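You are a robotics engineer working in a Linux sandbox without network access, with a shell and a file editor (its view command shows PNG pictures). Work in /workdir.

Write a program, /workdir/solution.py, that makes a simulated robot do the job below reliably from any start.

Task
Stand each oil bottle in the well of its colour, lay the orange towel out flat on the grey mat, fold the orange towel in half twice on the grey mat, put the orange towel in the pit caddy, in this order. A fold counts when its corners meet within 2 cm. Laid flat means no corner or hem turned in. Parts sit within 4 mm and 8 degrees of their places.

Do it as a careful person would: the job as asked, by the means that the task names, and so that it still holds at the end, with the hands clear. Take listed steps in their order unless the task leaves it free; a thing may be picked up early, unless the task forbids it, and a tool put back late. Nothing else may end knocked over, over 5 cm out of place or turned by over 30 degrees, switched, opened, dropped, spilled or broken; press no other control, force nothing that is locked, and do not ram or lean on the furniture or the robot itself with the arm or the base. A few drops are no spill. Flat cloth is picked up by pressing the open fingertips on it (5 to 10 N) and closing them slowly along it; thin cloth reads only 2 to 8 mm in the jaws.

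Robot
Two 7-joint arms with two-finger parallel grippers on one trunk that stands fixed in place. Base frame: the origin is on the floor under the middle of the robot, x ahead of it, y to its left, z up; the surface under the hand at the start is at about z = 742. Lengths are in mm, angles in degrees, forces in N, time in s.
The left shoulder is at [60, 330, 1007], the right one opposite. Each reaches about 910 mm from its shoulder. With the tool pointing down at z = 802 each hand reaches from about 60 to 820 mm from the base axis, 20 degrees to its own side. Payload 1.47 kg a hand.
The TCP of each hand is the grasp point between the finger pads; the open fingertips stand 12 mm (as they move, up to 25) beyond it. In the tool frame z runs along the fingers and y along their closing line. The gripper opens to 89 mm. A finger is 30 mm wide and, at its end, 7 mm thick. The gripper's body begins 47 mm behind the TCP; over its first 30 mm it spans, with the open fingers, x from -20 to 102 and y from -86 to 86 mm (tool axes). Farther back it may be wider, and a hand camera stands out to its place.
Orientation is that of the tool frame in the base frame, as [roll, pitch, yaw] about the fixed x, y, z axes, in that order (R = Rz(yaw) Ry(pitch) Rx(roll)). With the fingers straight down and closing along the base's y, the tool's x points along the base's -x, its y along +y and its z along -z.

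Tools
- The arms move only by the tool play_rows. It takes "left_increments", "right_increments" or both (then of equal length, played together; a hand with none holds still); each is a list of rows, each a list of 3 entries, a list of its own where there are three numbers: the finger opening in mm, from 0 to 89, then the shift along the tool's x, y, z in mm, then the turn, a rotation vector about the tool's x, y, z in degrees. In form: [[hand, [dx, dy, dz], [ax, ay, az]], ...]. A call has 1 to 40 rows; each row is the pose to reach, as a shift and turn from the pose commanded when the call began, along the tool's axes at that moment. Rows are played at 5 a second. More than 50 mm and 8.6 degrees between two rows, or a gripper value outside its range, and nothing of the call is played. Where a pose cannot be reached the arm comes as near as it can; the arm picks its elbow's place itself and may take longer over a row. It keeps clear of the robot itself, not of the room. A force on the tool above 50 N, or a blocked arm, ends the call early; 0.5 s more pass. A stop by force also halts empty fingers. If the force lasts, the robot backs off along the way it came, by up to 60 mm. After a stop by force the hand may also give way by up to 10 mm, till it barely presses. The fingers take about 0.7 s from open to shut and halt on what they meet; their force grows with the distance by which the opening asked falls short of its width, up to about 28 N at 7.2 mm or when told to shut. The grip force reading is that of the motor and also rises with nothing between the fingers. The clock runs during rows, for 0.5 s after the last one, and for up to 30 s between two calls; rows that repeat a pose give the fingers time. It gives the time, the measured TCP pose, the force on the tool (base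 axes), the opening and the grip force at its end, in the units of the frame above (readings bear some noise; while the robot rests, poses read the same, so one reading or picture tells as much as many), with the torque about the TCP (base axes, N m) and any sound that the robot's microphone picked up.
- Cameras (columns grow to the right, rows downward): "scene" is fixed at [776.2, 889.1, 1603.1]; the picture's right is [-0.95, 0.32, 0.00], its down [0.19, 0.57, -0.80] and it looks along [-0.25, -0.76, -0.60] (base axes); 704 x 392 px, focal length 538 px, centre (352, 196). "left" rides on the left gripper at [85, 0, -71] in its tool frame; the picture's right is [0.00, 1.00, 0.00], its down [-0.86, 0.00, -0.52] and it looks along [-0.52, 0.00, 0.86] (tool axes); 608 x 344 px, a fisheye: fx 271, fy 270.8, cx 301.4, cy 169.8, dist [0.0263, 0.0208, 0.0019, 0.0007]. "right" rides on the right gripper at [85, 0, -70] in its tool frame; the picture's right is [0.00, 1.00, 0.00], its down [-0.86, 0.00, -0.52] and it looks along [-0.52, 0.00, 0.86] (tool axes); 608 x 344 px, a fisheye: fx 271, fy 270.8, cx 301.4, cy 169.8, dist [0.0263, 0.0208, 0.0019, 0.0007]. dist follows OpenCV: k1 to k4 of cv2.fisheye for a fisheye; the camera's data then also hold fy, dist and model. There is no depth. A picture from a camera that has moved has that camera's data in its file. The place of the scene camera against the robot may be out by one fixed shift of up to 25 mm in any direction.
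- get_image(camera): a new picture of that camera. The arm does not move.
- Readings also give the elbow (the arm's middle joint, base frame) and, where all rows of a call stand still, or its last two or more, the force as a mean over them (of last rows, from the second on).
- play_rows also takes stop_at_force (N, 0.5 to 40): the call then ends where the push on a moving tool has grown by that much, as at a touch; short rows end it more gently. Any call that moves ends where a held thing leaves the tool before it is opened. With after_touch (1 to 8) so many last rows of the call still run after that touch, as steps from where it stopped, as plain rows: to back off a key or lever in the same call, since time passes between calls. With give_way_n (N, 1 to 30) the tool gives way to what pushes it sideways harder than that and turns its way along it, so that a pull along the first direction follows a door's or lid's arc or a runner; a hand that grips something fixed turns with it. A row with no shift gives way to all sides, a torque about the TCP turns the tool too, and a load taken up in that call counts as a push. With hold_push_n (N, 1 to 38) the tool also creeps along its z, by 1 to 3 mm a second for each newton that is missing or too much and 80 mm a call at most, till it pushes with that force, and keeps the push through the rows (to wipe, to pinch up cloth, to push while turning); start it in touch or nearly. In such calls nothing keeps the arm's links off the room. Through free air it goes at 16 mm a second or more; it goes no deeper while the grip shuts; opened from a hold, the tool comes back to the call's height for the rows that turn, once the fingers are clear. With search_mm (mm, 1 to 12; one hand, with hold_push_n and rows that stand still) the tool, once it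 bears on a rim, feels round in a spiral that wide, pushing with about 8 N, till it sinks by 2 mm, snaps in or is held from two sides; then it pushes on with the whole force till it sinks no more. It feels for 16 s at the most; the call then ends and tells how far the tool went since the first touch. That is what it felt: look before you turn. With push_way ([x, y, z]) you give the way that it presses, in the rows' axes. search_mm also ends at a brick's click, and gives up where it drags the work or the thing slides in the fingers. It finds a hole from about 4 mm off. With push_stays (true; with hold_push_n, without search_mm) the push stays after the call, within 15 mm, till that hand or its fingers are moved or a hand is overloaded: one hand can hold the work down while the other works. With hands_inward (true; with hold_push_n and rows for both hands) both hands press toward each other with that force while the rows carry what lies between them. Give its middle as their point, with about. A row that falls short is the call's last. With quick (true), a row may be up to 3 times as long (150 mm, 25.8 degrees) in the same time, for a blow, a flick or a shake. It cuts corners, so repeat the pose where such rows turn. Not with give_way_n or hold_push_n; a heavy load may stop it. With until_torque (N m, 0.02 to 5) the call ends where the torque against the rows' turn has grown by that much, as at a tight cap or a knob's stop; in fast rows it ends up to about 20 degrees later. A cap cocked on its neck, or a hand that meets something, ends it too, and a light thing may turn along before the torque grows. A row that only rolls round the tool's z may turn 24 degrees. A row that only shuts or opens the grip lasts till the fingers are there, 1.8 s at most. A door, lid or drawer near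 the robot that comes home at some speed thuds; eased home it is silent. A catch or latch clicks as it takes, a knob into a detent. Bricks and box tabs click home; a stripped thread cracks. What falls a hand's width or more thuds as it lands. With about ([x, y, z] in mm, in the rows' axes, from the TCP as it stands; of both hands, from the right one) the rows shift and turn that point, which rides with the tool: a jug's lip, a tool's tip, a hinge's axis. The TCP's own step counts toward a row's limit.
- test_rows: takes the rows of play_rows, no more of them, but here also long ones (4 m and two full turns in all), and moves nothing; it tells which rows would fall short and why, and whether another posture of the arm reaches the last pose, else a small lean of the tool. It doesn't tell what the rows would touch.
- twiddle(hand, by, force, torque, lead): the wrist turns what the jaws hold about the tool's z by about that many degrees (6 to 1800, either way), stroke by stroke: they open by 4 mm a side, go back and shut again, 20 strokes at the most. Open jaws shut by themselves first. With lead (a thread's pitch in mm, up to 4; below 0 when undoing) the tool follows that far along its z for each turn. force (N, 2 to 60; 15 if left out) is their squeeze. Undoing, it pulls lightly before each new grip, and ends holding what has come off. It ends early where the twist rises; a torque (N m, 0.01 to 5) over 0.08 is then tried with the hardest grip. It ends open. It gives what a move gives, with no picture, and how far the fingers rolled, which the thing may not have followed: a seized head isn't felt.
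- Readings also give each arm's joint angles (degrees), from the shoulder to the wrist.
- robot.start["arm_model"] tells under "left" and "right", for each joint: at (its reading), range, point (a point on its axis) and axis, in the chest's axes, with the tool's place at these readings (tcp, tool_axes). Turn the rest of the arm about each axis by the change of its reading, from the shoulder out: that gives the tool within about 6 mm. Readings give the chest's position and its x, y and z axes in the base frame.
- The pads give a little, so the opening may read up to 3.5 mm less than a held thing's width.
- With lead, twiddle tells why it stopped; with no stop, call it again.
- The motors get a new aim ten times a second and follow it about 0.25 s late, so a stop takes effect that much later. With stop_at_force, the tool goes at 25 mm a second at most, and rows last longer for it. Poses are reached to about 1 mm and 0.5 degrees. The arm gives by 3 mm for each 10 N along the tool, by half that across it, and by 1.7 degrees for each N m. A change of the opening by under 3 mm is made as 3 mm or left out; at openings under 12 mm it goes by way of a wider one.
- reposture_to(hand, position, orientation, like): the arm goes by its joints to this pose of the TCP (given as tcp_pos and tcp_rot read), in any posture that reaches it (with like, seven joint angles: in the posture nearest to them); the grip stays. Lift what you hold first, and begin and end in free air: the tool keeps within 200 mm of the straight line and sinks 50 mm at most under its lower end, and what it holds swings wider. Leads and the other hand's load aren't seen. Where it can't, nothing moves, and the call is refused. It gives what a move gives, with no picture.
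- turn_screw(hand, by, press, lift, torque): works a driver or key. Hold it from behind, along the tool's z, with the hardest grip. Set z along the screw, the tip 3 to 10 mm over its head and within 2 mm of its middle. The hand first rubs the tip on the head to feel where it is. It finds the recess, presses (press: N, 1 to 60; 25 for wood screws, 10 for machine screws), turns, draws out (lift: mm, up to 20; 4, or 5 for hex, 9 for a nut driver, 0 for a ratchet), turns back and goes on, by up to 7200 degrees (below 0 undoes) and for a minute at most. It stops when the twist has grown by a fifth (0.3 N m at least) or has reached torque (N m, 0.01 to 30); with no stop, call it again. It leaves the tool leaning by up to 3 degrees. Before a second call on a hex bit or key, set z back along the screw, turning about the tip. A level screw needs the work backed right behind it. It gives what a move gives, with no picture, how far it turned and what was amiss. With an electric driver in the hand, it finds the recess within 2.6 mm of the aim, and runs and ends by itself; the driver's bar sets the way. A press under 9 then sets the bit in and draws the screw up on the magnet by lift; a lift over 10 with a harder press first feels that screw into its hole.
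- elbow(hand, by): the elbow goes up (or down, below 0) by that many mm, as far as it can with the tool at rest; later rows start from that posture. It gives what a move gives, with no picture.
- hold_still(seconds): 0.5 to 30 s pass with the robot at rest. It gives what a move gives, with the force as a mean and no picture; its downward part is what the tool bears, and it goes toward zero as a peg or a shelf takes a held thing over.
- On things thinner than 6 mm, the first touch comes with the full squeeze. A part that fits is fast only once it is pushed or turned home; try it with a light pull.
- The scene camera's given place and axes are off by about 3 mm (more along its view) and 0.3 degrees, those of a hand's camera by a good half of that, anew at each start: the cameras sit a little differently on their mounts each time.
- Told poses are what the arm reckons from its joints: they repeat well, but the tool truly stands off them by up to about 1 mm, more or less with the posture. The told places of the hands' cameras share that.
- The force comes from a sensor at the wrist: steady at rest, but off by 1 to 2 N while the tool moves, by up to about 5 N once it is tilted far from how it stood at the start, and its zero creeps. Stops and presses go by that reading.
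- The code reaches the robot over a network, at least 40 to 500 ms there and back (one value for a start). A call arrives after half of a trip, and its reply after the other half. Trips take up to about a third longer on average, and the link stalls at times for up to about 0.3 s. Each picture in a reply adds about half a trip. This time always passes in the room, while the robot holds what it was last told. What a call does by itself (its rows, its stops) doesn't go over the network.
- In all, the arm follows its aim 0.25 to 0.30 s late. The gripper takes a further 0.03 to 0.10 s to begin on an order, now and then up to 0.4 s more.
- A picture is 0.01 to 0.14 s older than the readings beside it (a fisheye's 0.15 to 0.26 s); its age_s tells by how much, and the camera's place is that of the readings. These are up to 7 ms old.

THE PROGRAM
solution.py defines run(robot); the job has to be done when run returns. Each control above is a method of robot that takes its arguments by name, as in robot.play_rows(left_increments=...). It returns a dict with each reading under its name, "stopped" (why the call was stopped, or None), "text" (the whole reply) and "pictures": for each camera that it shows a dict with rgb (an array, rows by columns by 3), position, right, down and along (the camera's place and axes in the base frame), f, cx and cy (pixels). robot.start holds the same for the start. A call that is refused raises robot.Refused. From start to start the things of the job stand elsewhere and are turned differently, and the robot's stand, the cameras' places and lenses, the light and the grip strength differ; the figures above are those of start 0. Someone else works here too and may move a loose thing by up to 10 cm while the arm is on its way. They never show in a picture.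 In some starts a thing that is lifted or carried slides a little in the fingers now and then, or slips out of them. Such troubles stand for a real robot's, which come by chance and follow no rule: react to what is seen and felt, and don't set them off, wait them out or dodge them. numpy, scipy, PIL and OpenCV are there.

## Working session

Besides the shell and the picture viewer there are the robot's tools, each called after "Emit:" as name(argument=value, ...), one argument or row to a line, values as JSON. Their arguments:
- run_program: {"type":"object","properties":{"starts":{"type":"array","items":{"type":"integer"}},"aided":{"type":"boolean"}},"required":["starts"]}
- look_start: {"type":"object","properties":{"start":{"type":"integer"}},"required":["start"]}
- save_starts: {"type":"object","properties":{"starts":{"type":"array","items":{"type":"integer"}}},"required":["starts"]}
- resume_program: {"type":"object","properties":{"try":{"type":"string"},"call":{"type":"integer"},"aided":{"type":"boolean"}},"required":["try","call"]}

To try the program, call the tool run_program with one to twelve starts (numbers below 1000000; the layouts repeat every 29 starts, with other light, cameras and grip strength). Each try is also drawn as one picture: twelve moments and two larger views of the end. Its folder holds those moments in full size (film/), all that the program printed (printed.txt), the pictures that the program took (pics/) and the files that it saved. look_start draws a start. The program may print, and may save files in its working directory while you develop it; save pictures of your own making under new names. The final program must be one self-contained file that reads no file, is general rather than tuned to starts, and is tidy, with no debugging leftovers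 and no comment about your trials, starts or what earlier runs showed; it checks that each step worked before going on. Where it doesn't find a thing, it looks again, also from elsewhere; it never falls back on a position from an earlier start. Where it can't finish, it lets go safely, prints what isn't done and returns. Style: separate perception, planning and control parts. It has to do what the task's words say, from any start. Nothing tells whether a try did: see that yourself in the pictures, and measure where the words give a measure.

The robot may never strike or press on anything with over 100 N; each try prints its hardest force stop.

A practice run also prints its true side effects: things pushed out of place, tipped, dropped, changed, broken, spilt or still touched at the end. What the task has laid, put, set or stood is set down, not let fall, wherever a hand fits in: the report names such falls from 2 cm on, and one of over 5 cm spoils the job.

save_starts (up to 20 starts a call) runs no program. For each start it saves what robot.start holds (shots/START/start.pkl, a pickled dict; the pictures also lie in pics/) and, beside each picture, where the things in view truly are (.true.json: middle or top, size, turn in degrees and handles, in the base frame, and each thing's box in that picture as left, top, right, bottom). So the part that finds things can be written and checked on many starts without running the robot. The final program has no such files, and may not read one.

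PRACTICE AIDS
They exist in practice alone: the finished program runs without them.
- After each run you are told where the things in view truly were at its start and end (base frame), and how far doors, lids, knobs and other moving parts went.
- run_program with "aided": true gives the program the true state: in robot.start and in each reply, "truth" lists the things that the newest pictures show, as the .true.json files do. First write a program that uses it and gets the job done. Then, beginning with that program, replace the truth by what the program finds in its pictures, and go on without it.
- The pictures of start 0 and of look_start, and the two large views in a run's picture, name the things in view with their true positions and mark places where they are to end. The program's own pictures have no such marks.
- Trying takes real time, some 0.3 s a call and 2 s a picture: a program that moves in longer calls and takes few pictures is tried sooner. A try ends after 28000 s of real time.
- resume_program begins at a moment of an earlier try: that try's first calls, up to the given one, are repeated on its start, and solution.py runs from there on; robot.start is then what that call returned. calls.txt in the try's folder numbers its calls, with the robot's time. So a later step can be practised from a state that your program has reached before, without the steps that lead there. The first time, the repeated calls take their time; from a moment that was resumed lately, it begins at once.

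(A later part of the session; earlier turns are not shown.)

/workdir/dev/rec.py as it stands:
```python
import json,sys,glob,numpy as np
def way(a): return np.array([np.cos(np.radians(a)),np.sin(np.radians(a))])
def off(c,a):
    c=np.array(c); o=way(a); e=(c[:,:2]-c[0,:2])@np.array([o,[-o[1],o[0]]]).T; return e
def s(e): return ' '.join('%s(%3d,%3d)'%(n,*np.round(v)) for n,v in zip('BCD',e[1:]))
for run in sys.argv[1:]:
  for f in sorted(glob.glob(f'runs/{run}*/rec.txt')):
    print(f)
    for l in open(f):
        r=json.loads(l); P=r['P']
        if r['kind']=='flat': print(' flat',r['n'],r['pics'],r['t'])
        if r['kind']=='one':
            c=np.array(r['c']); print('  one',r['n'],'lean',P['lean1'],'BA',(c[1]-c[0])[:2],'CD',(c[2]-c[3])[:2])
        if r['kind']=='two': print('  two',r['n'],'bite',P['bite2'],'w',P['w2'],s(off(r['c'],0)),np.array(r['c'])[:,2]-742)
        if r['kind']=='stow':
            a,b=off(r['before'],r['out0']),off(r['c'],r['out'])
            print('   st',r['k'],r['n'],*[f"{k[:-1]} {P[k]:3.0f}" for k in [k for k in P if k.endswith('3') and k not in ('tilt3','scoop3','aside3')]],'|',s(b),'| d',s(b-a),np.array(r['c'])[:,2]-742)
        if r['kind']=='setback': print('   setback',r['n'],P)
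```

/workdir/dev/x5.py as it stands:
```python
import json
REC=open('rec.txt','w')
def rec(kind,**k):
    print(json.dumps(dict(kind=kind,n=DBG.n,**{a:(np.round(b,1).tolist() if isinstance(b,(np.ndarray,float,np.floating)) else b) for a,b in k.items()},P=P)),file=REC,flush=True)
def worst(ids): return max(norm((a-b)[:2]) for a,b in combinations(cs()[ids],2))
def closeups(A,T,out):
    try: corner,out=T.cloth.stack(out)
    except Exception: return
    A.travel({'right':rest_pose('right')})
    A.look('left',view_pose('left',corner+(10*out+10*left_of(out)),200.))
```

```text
truly, at the start (base frame, mm): pit caddy middle [672.0, 86.0, 760.0], turned -92.0 degrees; green capped oil middle [618.0, 31.0, 791.0], turned -92.0 degrees; yellow capped oil middle [621.0, 143.0, 791.0], turned -92.0 degrees; red capped oil middle [669.0, 58.0, 791.0], turned -92.0 degrees; blue capped oil middle [620.0, 87.0, 791.0], turned -92.0 degrees; purple capped oil middle [670.0, 114.0, 791.0], turned -92.0 degrees; orange towel middle [297.0, 151.0, 760.0], its own corners [[326.0, 100.0, 743.0], [367.0, 228.0, 747.0], [297.0, 242.0, 751.0], [388.0, 66.0, 743.0]], 29% lying open; grey mat top [465.0, -255.0, 741.0], turned 90.0 degrees; pit caddy top [692.0, 85.0, 744.0], turned 88.0 degrees; red tape gun middle [624.0, 302.0, 769.0], turned 10.0 degrees; brown spares carton right bottom flap middle [499.0, 465.0, 744.0], turned to -0.0 degrees (shut 90.0, open 0.0); brown spares carton back bottom flap middle [495.0, 495.0, 751.0], turned to 0.0 degrees (shut 90.0, open 0.0); brown spares carton right wall middle [582.0, 465.0, 744.0], turned to 2.0 degrees (shut 90.0, open 0.0); brown spares carton back wall middle [582.0, 495.0, 751.0], turned to 178.0 degrees (shut 90.0, open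 0.0); brown spares carton back top flap middle [668.0, 495.0, 751.0], turned to 0.0 degrees (shut 90.0, open 0.0)
truly, at the end (base frame, mm): pit caddy middle [672.0, 86.0, 760.0], turned -92.0 degrees; green capped oil middle [560.0, 160.0, 791.0], turned -92.0 degrees; yellow capped oil middle [558.0, 125.0, 791.0], turned -92.0 degrees; red capped oil middle [557.0, 89.0, 791.0], turned -92.0 degrees; blue capped oil middle [556.0, 53.0, 791.0], turned -92.0 degrees; purple capped oil middle [556.0, 18.0, 791.0], turned -92.0 degrees; orange towel middle [698.0, 81.0, 757.0], its own corners [[777.0, 132.0, 766.0], [776.0, 140.0, 747.0], [779.0, 152.0, 752.0], [779.0, 148.0, 762.0]], 26% lying open; grey mat top [465.0, -255.0, 741.0], turned 90.0 degrees; pit caddy top [692.0, 85.0, 744.0], turned 88.0 degrees; red tape gun middle [624.0, 302.0, 769.0], turned 10.0 degrees; brown spares carton right top flap middle [664.0, 465.0, 744.0], turned to -0.0 degrees (shut 90.0, open 0.0); brown spares carton back top flap middle [668.0, 495.0, 751.0], turned to 0.0 degrees (shut 90.0, open 0.0); folded club t-shirt middle [345.0, -605.0, 771.0], turned -89.0 degrees; folded club t-shirt middle [355.0, -601.0, 750.0], turned -91.0 degrees; brown spares carton back wall middle [582.0, 495.0, 751.0], turned to 178.0 degrees (shut 90.0, open 0.0); carton leaflet middle [908.0, 550.0, 873.0], turned -90.0 degrees
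truly, parts that move: brown spares carton right bottom flap turns from 90 (shut) to 0 (open) degrees: -0 at the start, -0 to -0 on the way, -0 at the end; brown spares carton back bottom flap turns from 90 (shut) to 0 (open) degrees: 0 at the start, 0 to 0 on the way, 0 at the end; brown spares carton right wall turns from 90 (shut) to 0 (open) degrees: 2 at the start, 2 to 2 on the way, 2 at the end; brown spares carton back wall turns from 90 (shut) to 0 (open) degrees: 178 at the start, 178 to 178 on the way, 178 at the end; brown spares carton back top flap turns from 90 (shut) to 0 (open) degrees: 0 at the start, 0 to 0 on the way, 0 at the end; brown spares carton front bottom flap turns from 90 (shut) to 0 (open) degrees: 0 at the start, 0 to 0 on the way, 0 at the end; brown spares carton right top flap turns from 90 (shut) to 0 (open) degrees: -0 at the start, -0 to -0 on the way, -0 at the end; brown spares carton left bottom flap turns from 90 (shut) to 0 (open) degrees: 0 at the start, 0 to 0 on the way, 0 at the end
F20 S22 S20

start 115: the program ran to its end; ended at 420 s after 206 calls; force stops 0; side effects: none; picture: runs/075_start115/film.png
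truly, at the start (base frame, mm): pit caddy middle [612.0, 76.0, 761.0], turned -104.0 degrees; green capped oil middle [548.0, 34.0, 793.0], turned -104.0 degrees; yellow capped oil middle [575.0, 143.0, 792.0], turned -104.0 degrees; red capped oil middle [603.0, 50.0, 793.0], turned -104.0 degrees; blue capped oil middle [561.0, 89.0, 792.0], turned -104.0 degrees; purple capped oil middle [617.0, 104.0, 792.0], turned -104.0 degrees; orange towel middle [299.0, 170.0, 761.0], its own corners [[310.0, 162.0, 743.0], [404.0, 188.0, 754.0], [360.0, 227.0, 771.0], [285.0, 30.0, 743.0]], 27% lying open; grey mat top [515.0, -255.0, 741.0], turned 90.0 degrees; pit caddy top [631.0, 71.0, 745.0], turned 76.0 degrees; red tape gun middle [674.0, 302.0, 769.0], turned 10.0 degrees; brown spares carton right bottom flap middle [550.0, 465.0, 744.0], turned to -0.0 degrees (shut 90.0, open 0.0); brown spares carton back bottom flap middle [546.0, 495.0, 751.0], turned to 0.0 degrees (shut 90.0, open 0.0); brown spares carton right wall middle [632.0, 465.0, 744.0], turned to 2.0 degrees (shut 90.0, open 0.0); brown spares carton back wall middle [632.0, 495.0, 751.0], turned to 178.0 degrees (shut 90.0, open 0.0); brown spares carton back top flap middle [718.0, 495.0, 751.0], turned to 0.0 degrees (shut 90.0, open 0.0)
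truly, at the end (base frame, mm): pit caddy middle [612.0, 76.0, 761.0], turned -104.0 degrees; green capped oil middle [517.0, 173.0, 792.0], turned -104.0 degrees; yellow capped oil middle [510.0, 138.0, 792.0], turned -104.0 degrees; red capped oil middle [502.0, 104.0, 792.0], turned -104.0 degrees; blue capped oil middle [493.0, 69.0, 792.0], turned -104.0 degrees; purple capped oil middle [485.0, 35.0, 793.0], turned -104.0 degrees; orange towel middle [419.0, -146.0, 755.0], its own corners [[504.0, -93.0, 774.0], [499.0, -94.0, 744.0], [507.0, -81.0, 748.0], [463.0, -122.0, 754.0]], 28% lying open; grey mat top [515.0, -255.0, 741.0], turned 90.0 degrees; pit caddy top [631.0, 71.0, 745.0], turned 76.0 degrees; folded club t-shirt middle [395.0, -605.0, 771.0], turned -89.0 degrees; folded club t-shirt middle [405.0, -601.0, 750.0], turned -91.0 degrees; red tape gun middle [674.0, 302.0, 769.0], turned 10.0 degrees
truly, parts that move: brown spares carton right bottom flap turns from 90 (shut) to 0 (open) degrees: -0 at the start, -0 to -0 on the way, -0 at the end; brown spares carton back bottom flap turns from 90 (shut) to 0 (open) degrees: 0 at the start, 0 to 0 on the way, 0 at the end; brown spares carton right wall turns from 90 (shut) to 0 (open) degrees: 2 at the start, 2 to 2 on the way, 2 at the end; brown spares carton back wall turns from 90 (shut) to 0 (open) degrees: 178 at the start, 178 to 178 on the way, 178 at the end; brown spares carton back top flap turns from 90 (shut) to 0 (open) degrees: 0 at the start, 0 to 0 on the way, 0 at the end; brown spares carton front bottom flap turns from 90 (shut) to 0 (open) degrees: 0 at the start, 0 to 0 on the way, 0 at the end; brown spares carton right top flap turns from 90 (shut) to 0 (open) degrees: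 -0 at the start, -0 to -0 on the way, -0 at the end
F60
```

```bash
cd /workdir && ls && wc -l src/*.py dev/x3.py dev/x5.py dev/e75.py dev/hook.py && python3 dev/rec.py 075 | head -60
```

```text
build.sh
dev
geo.py
last.sh
mont.py
pics
runs
shots
solution.py
src
src_bak1
src_bak2
src_bak3
start0
summ.py
top.py
  130 src/a_base.py
  254 src/b_see.py
  196 src/b_see2.py
  130 src/c_plan.py
  312 src/c_plan2.py
  138 src/c_plan3.py
  113 src/d_ctl.py
  182 src/e_bottles.py
  232 src/e_towel.py
   20 dev/x3.py
   10 dev/x5.py
   23 dev/e75.py
   41 dev/hook.py
 1781 total
runs/075_start104/rec.txt
 flat 27 8 486.5
  one 29 lean 65.0 BA [10.  2.] CD [12.  3.]
  two 30 bite 52.0 w 8.0 B( 10,  1) C(  4, 15) D( -7, -4) [ 2.  5. 19. 21.]
   st 0 32 bite  53 z  18 drag   0 w  13 | B(  1, 14) C( -2, 22) D(-18,  5) | d B( -9, 13) C( -5,  7) D(-11,  9) [ 2.  6. 15. 26.]
   st 2 34 bite  53 z  18 drag  12 w  12 | B( -9, 22) C(-10, 34) D(-24, 22) | d B(-10,  8) C( -8, 12) D( -7, 17) [ 5.  5. 11. 23.]
runs/075_start105/rec.txt
runs/075_start106/rec.txt
 flat 23 4 315.2
  one 24 lean 65.0 BA [6. 2.] CD [14.  4.]
  two 25 bite 52.0 w 10.8 B(  5,  3) C( -8, 16) D(-12,  2) [ 2.  8.  4. 21.]
   st 0 27 bite  53 z  25 drag  12 w  15 | B(  4,  5) C( -9, 16) D( -7, -2) | d B( -1,  2) C( -1,  1) D(  5, -3) [ 2.  8.  4. 20.]
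   st 2 29 bite  47 z  25 drag   0 w  11 | B( -6, -5) C(  8, 12) D(  5, -5) | d B(-11, -9) C( 17, -4) D( 12, -4) [ 7. 12. 26. 40.]
runs/075_start107/rec.txt
 flat 24 4 357.7
  one 26 lean 65.0 BA [ 4. 11.] CD [11. 12.]
  two 27 bite 52.0 w 12.0 B(  4, 12) C(  8,  4) D( -1, -3) [ 2.  6. 14. 20.]
   st 0 29 bite  53 z  25 drag  12 w  16 | B( -2, 15) C( -5,  9) D(-16,  5) | d B( -6,  3) C(-13,  4) D(-15,  8) [ 2.  4. 12. 21.]
   st 2 31 bite  47 z  18 drag   0 w  16 | B(  0, 17) C(  0, 12) D(-13, 10) | d B(  3,  2) C(  5,  3) D(  2,  5) [ 5.  9. 15. 24.]
runs/075_start108/rec.txt
runs/075_start109/rec.txt
 flat 26 7 424.7
  one 28 lean 65.0 BA [ 4. 16.] CD [ 9. 15.]
  two 29 bite 52.0 w 7.6 B(  4, 14) C(  6,  7) D( -1,  0) [ 2.  4. 14. 24.]
   st 0 31 bite  47 z  25 drag  12 w  11 | B(-10, 22) C( -8, 14) D(-12,  7) | d B(-13,  8) C(-14,  7) D(-11,  7) [ 3.  8. 15. 26.]
   st 2 33 bite  53 z  25 drag   0 w  12 | B(-12, 26) C(-16, 22) D(-19, 17) | d B( -2,  4) C( -7,  8) D( -7,  9) [ 6.  7. 14. 21.]
runs/075_start110/rec.txt
 flat 29 8 494.5
  one 31 lean 65.0 BA [3. 6.] CD [12.  8.]
  two 32 bite 52.0 w 9.2 B(  3,  6) C( -8, 16) D(-16,  0) [ 2.  7.  9. 21.]
   st 0 34 bite  53 z  18 drag  12 w  13 | B( -2, 14) C(-12, 27) D(-21,  9) | d B( -5,  8) C( -4, 11) D( -5,  9) [ 2.  8. 20. 31.]
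   st 2 36 bite  47 z  18 drag   0 w  14 | B( -2, 16) C(-12, 32) D(-25, 16) | d B( -1,  2) C(  0,  4) D( -4,  7) [ 7.  7. 13. 23.]
runs/075_start111/rec.txt
 flat 26 4 306.1
  one 28 lean 65.0 BA [3. 9.] CD [ 8. 11.]
  two 29 bite 52.0 w 13.7 B(  4,  9) C(  2,  4) D( -1, -9) [ 2.  7. 19. 20.]
   st 0 31 bite  47 z  18 drag  12 w  15 | B( 12, 12) C( 16,  2) D( 12,-10) | d B(  8,  3) C( 14, -2) D( 13, -1) [ 7. 20. 32. 33.]
   st 2 33 bite  47 z  18 drag  12 w  11 | B( 99, 28) C( 99, 24) D( 95, 16) | d B( 87, 16) C( 83, 22) D( 83, 26) [ 6.  7. 16. 21.]
runs/075_start112/rec.txt
 flat 30 6 441.5
  one 32 lean 65.0 BA [3. 5.] CD [6. 9.]
  two 33 bite 52.0 w 12.8 B(  3,  5) C( -3, 13) D( -5, -2) [ 2.  8.  6. 21.]
   st 0 35 bite  47 z  18 drag   0 w  15 | B(  8,  3) C( 13,  9) D( 11, -9) | d B(  6, -2) C( 16, -4) D( 16, -7) [ 3.  2. 10. 23.]
   st 2 37 bite  47 z  25 drag  12 w  12 | B(  6,  8) C( 10, 11) D( 14,-11) | d B( -2,  5) C( -3,  2) D(  3, -3) [ 5.  9. 14. 25.]
runs/075_start113/rec.txt
 flat 31 7 442.4
  one 33 lean 65.0 BA [14.  4.] CD [6. 8.]
  two 34 bite 52.0 w 8.4 B( 13,  4) C(  1, 12) D(  3, -9) [ 2.  4. 12. 27.]
   st 0 36 bite  53 z  25 drag  12 w  15 | B( 11,  3) C(  1, 14) D(  1,-11) | d B( -2, -1) C(  0,  2) D( -2, -2) [ 2.  3. 12. 25.]
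   st 2 38 bite  53 z  18 drag   0 w  15 | B( 14,  6) C(  3, 14) D(  3,-11) | d B(  3,  3) C(  2,  0) D(  2,  0) [ 8.  6. 18. 31.]
runs/075_start114/rec.txt
 flat 25 6 388.4
  one 27 lean 65.0 BA [ 4. 11.] CD [12. 11.]
  two 28 bite 52.0 w 9.0 B(  4, 11) C(  1,  9) D( -4, -7) [ 2.  7. 18. 20.]
   st 0 30 bite  47 z  25 drag  12 w  12 | B(  5, 12) C(  8,  6) D(  3,-10) | d B(  1,  1) C(  7, -3) D(  7, -3) [ 2.  7. 17. 20.]
   st 2 32 bite  47 z  18 drag   0 w  12 | B(  3, 12) C(  3,  8) D(  1, -8) | d B( -1,  0) C( -5,  1) D( -3,  2) [ 5. 10. 20. 24.]
runs/075_start115/rec.txt
 flat 26 4 322.8
  one 28 lean 65.0 BA [ 8. 13.] CD [12. 14.]
  two 29 bite 52.0 w 9.2 B(  8, 13) C(-36,-28) D(  5,  1) [ 2.  6. 12. 32.]
```

```bash
cd /workdir && cat src/a_base.py src/e_bottles.py
```

```text
"""Stands the oil bottles in their wells, spreads and folds the towel, and puts it in the caddy.

The file has five parts: geometry, perception, planning, control and the steps of the job.
Lengths are in mm, angles in degrees, forces in N; places are in the robot's base frame.
"""
from collections import namedtuple
from contextlib import suppress
from itertools import combinations, permutations, product

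import cv2
import numpy as np
from scipy.spatial.transform import Rotation

# The robot
HANDS = ("left", "right")
SHOULDER = {"left": np.array([60.0, 330.0, 1007.0]), "right": np.array([60.0, -330.0, 1007.0])}
WRIST_TO_TCP = 247.0
WRIST_OFFSET = 76.0
FULL_STRETCH = 640.0            # shoulder to wrist, with the elbow not quite straight
EASY_STRETCH = 625.0
ELBOW_ROOM = 300.0              # a wrist nearer to its shoulder drives the elbow back
CAMERA_IN_TOOL = np.array([85.0, 0.0, -71.0])
CLEAR_VIEW = 21.0               # from the tool's z to the middle of what the fingers leave free
TIP = 25.0                      # how far the nearly shut fingertips stand beyond the TCP
OPEN = 89.0

# The things
TABLE = 742.0
HUES = {"red": 4.0, "yellow": 54.0, "green": 135.0, "blue": 218.0, "purple": 279.0}
RIM = 776.5                     # height of the rings on the wells
WELL_PITCH = 35.5
WELLS_TO_TRAY = 135.0           # from the row of wells to the middle of the tray
CADDY_SIZE = (274.0, 184.0)
WELLS_TO_MIDDLE = 115.0
FLOOR = 744.5                   # floor of the tray and of the wells
BOTTLE_RADIUS = 13.0
BOTTLE_HEIGHT = 95.0
CAP_HEIGHT = 78.0               # middle of the cap over the bottle's foot
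FOOT_HIDDEN = 1.3               # the foot's rounded edge looks this much farther off than it is
MAT_SIZE = np.array([494.0, 474.0])
TOWEL_LENGTH, TOWEL_WIDTH = 372.0, 257.0
CARRY = 1135.0                  # height of fingertips that carry the hanging towel
FRONT = 45.0                    # how far behind the mat's front edge the towel is laid
WIDE_HOLD = 285.0               # hands farther apart than this don't hold a short hem
DIAGONAL_HOLD = 348.0           # nor, beyond this, a long one
RIGHT_LIMIT = -260.0            # other things lie to the right of this, from the mat's middle
MARGIN = 3.0                    # the towel's outline looks this much larger than it is
PACKET = np.array([194.0, 136.0])       # the towel, folded twice
BESIDE = 9.0                    # from an edge to the finger that is set down beside it
TRAIL_SLANT = 30.0
TRAIL_SKEW = 25.0


# ======================================================================================
# Geometry
# ======================================================================================

Pose = namedtuple("Pose", "pos yaw lean grip")
Pose.__doc__ = """A pose of a hand: the tool points down with its camera toward the heading
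`yaw`; then the fingers swing out along the level vector `lean`, by its length in degrees."""


def pose_at(xy, z, yaw, grip, lean=(0.0, 0.0)):
    return Pose(np.array([xy[0], xy[1], z], float), float(yaw), np.array(lean, float), float(grip))


def norm(v):
    return float(np.linalg.norm(v))


def unit(v):
    return np.asarray(v, float) / max(norm(v), 1e-9)


def wrap(angle):
    return (angle + 180.0) % 360.0 - 180.0


def heading(v):
    return float(np.degrees(np.arctan2(v[1], v[0])))


def way(angle):
    return np.array([np.cos(np.radians(angle)), np.sin(np.radians(angle))])


def left_of(v):
    return np.array([-v[1], v[0]])


def swing(lean):
    return Rotation.from_rotvec([lean[1], -lean[0], 0.0], degrees=True)


def rotation(pose):
    return swing(pose.lean) * Rotation.from_euler("xyz", [180.0, 0.0, pose.yaw], degrees=True)


def pose_from(position, turn, grip):
    axis = turn.apply([0.0, 0.0, 1.0])
    lean = unit(axis[:2]) * np.degrees(np.arctan2(norm(axis[:2]), -axis[2]))
    yaw = heading((swing(lean).inv() * turn).apply([1.0, 0.0, 0.0]))
    return Pose(np.array(position, float), yaw, lean, grip)


def fingertip(pose):
    return pose.pos + rotation(pose).apply([0.0, 0.0, TIP])


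def by_fingertip(pose):
    """The pose that has its fingertips where the given one has its TCP."""
    return pose._replace(pos=2 * pose.pos - fingertip(pose))


def shifted(pose, xy=(0.0, 0.0), z=0.0):
    return pose._replace(pos=pose.pos + [xy[0], xy[1], z])


def project(picture, points):
    """Pixels (column, row) at which a hand camera shows points of the base frame."""
    d = np.asarray(points, float) - picture["position"]
    x, y, z = d @ picture["right"], d @ picture["down"], d @ picture["along"]
    r = np.maximum(np.hypot(x, y), 1e-9)
    angle = np.arctan2(r, z)
    k, a2 = picture["dist"], angle * angle
    scale = angle * (1 + a2 * (k[0] + a2 * (k[1] + a2 * (k[2] + a2 * k[3])))) / r
    return np.stack([picture["cx"] + picture["f"] * x * scale,
                     picture["cy"] + picture["fy"] * y * scale], -1)


# ======================================================================================
# The job
# ======================================================================================

class GiveUp(Exception):
    """A step can't be finished."""


class Bottles:
    """Finds the caddy and stands the bottles in its wells, with the left hand."""

    SWEEP = ((600.0, 120.0), (740.0, 60.0), (580.0, -80.0), (660.0, 290.0), (450.0, 120.0))

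    def __init__(self, arms):
        self.arms = arms
        self.caddy = None
        self.standing = {}

    def read(self, picture, middle, held=None):
        """Updates the caddy and the bottles from a picture; also returns the rings in it."""
        rings = find_rings(picture, middle, 320.0)
        standing = find_standing(picture, middle, 320.0)
        standing.pop(held, None)
        if self.caddy:
            caddy = refit_caddy(self.caddy, rings, standing)
        else:
            row = find_row(rings)
            caddy = row and read_caddy(picture, row)
        if caddy:
            self.caddy, self.standing = caddy, standing
        return bool(caddy), rings

    def survey(self, held=None, turn=0.0):
        """Looks for the caddy where it was, then all over the table, and then at it closely."""
        def view(xy, height, turn=0.0):
            pose = view_pose("left", xy, height, bearing("left", xy) + turn)
            pose = pose._replace(grip=self.arms.grip["left"] if held else OPEN)
            return self.read(self.arms.look("left", pose), xy, held)

        def closely(turn):
            return view(self.caddy.tray - 70.0 * self.caddy.inward, 300.0, turn)[0]

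        if self.caddy and (closely(turn) or closely(turn + 50.0)):
            return
        for xy in self.SWEEP:
            found, rings = view(xy, 430.0)
            named = [ring.xy for ring in rings if ring.colour]
            for aside in (0.0, 50.0, -50.0):
                if not found and len(named) >= 2:
                    found = view(np.median(named, axis=0), 300.0, aside)[0]
            if found and (closely(turn) or closely(turn + 50.0)):
                return
        raise GiveUp("the caddy was not found")

    def left_to_do(self):
        return [colour for colour in self.caddy.order if colour not in self.standing
                or norm(self.standing[colour] - self.caddy.well(colour)) > 6.0]

    def holds(self, grasp):
        return abs(self.arms.width("left") - grasp.grip.width + 0.5) < 5.0

    def lift(self, grasp):
        """How high the foot of a bottle is that the hand holds as planned."""
        return self.arms.pose("left").pos[2] - grasp.pose((0.0, 0.0), 0.0, 0.0, 0.0).pos[2]

    def pick(self, grasp, colour):
        """Takes an upright bottle; returns where its foot is in the tool's frame, or None."""
        arms, xy = self.arms, self.standing[colour]

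        def over(lift, opening=grasp.grip.opening):
            return grasp.pose(xy, grasp.pick_yaw, lift, opening)

        picture = arms.look("left", drawn_in("left", over(OVER_BOTTLES)))
        seen = find_standing(picture, xy, 60.0).get(colour)
        if seen is None or norm(seen - xy) > 15.0:
            return None
        xy = self.standing[colour] = seen
        arms.move({"left": over(48.0)}, step=25.0)
        if arms.move({"left": over(0.0)}, step=5.0, stop_at_force=5.0):
            arms.set_grip(["left"], 0.0, least=3)
            held = arms.pose("left").pos + arms.turn("left").apply([0.0, 0.0, grasp.grip.depth])
            foot = arms.turn("left").inv().apply([*held[:2], FLOOR] - arms.pose("left").pos)
            if self.holds(grasp) and arms.move({"left": over(OVER_BOTTLES, 0.0)}, step=25.0):
                return foot
        self.let_go(grasp)
        return None

    def let_go(self, grasp):
        self.arms.set_grip(["left"], grasp.grip.release, least=2)
        self.arms.shift(["left"], z=max(OVER_BOTTLES - self.lift(grasp), 0.0), step=25.0)

    def find_well(self, grasp, colour):
        """Carries a bottle over its well; returns the well's exact place."""
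        for _ in range(3):
            well = self.caddy.well(colour)
            picture = self.arms.look("left", drawn_in("left", grasp.pose(well, grasp.place_yaw, OVER_BOTTLES, 0.0)))
            if not self.holds(grasp):
                break
            for ring in find_rings(picture, well, 60.0):
                if ring.colour in (colour, None) and norm(ring.xy - well) < 10.0:
                    return ring.xy
            self.survey(held=colour)
        return None

    def line_up(self, grasp, colour, foot, well, offset):
        """Moves the held bottle, just over its well, to a small offset from the well's middle."""
        arms = self.arms
        for _ in range(2):
            place = arms.pose("left").pos + arms.turn("left").apply(foot)
            miss = miss_of_foot(arms.picture("left"), place, well, colour) if self.holds(grasp) else None
            if miss is None:
                return False
            if norm(miss + offset) > 0.5:
                arms.shift(["left"], miss + offset, rest=2)
            if norm(miss + offset) < 2.0:
                break
        return True

    def seat(self, grasp, colour, foot, well):
        """Lines the held bottle up with its well and lowers it in. True once it stands in it."""
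        arms, axes = self.arms, np.array([way(grasp.place_yaw), way(grasp.place_yaw + 90.0)])
        seated = grasp.pose(well, grasp.place_yaw, 0.0, 0.0)
        arms.move({"left": shifted(seated, z=RIM - FLOOR + 22.0)}, step=25.0)
        if not arms.move({"left": shifted(seated, z=RIM - FLOOR + 3.0)}, step=5.0, rest=2, stop_at_force=3.0):
            arms.shift(["left"], z=4.0, rest=2)
        for offset in ((0, 0), (0, 0), (-1, 0), (1, 0), (0, 1), (0, -1), (-2, 0), (2, 0)):
            if not self.line_up(grasp, colour, foot, well, 1.1 * (offset @ axes)):
                return False
            above = self.lift(grasp)
            if arms.shift(["left"], z=-12.0, step=1.5, stop_at_force=3.0):
                arms.shift(["left"], z=-4.0 - self.lift(grasp), step=4.0, stop_at_force=5.0)
            dbg('SEAT', colour, offset, round(self.lift(grasp), 1))
            if self.lift(grasp) < 12.0:
                return True
            arms.shift(["left"], z=above - self.lift(grasp), rest=2)
        return False

    def put_back(self, grasp, xy):
        arms = self.arms
        arms.shift(["left"], z=max(OVER_BOTTLES - self.lift(grasp), 0.0))
        arms.move({"left": [grasp.pose(xy, grasp.pick_yaw, lift, 0.0) for lift in (OVER_BOTTLES, 30.0)]}, step=25.0)
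        arms.move({"left": grasp.pose(xy, grasp.pick_yaw, -5.0, 0.0)}, step=4.0, stop_at_force=4.0)

    def plan(self, colour):
        others = [xy for name, xy in self.standing.items() if name != colour]
        return plan_bottle(self.caddy, self.standing[colour], colour, others)

    def stand(self, colour):
        """Takes one bottle to its well, or else puts it back. True if it went in."""
        grasp = self.plan(colour)
        dbg(colour, grasp)
        foot = self.pick(grasp, colour)
        if foot is None:
            dbg('NOPICK')
            return False
        home = np.array([self.caddy.row, self.caddy.inward]) @ (self.standing[colour] - self.caddy.middle)
        well = self.find_well(grasp, colour)
        done = well is not None and self.seat(grasp, colour, foot, well)
        if done:
            self.standing[colour] = well
        elif self.holds(grasp):
            dbg('PUTBACK')
            self.put_back(grasp, self.caddy.middle + home @ [self.caddy.row, self.caddy.inward])
        self.let_go(grasp)
        return done

    def stand_all(self):
        """Fills the wells in the order that leaves the camera a clear view of each."""
        for turn in (0.0, 0.0, 40.0, -40.0) * 3:
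            self.survey(turn=turn)
            if not self.left_to_do():
                return
            colours = [colour for colour in self.left_to_do() if colour in self.standing]
            dbg('survey', self.caddy, self.standing, self.left_to_do())
            if colours and way(self.plan(colours[0]).place_yaw) @ self.caddy.row < 0.0:
                colours.reverse()
            for colour in colours:
                if not self.stand(colour):
                    break
        raise GiveUp("not every bottle could be stood in its well")
```

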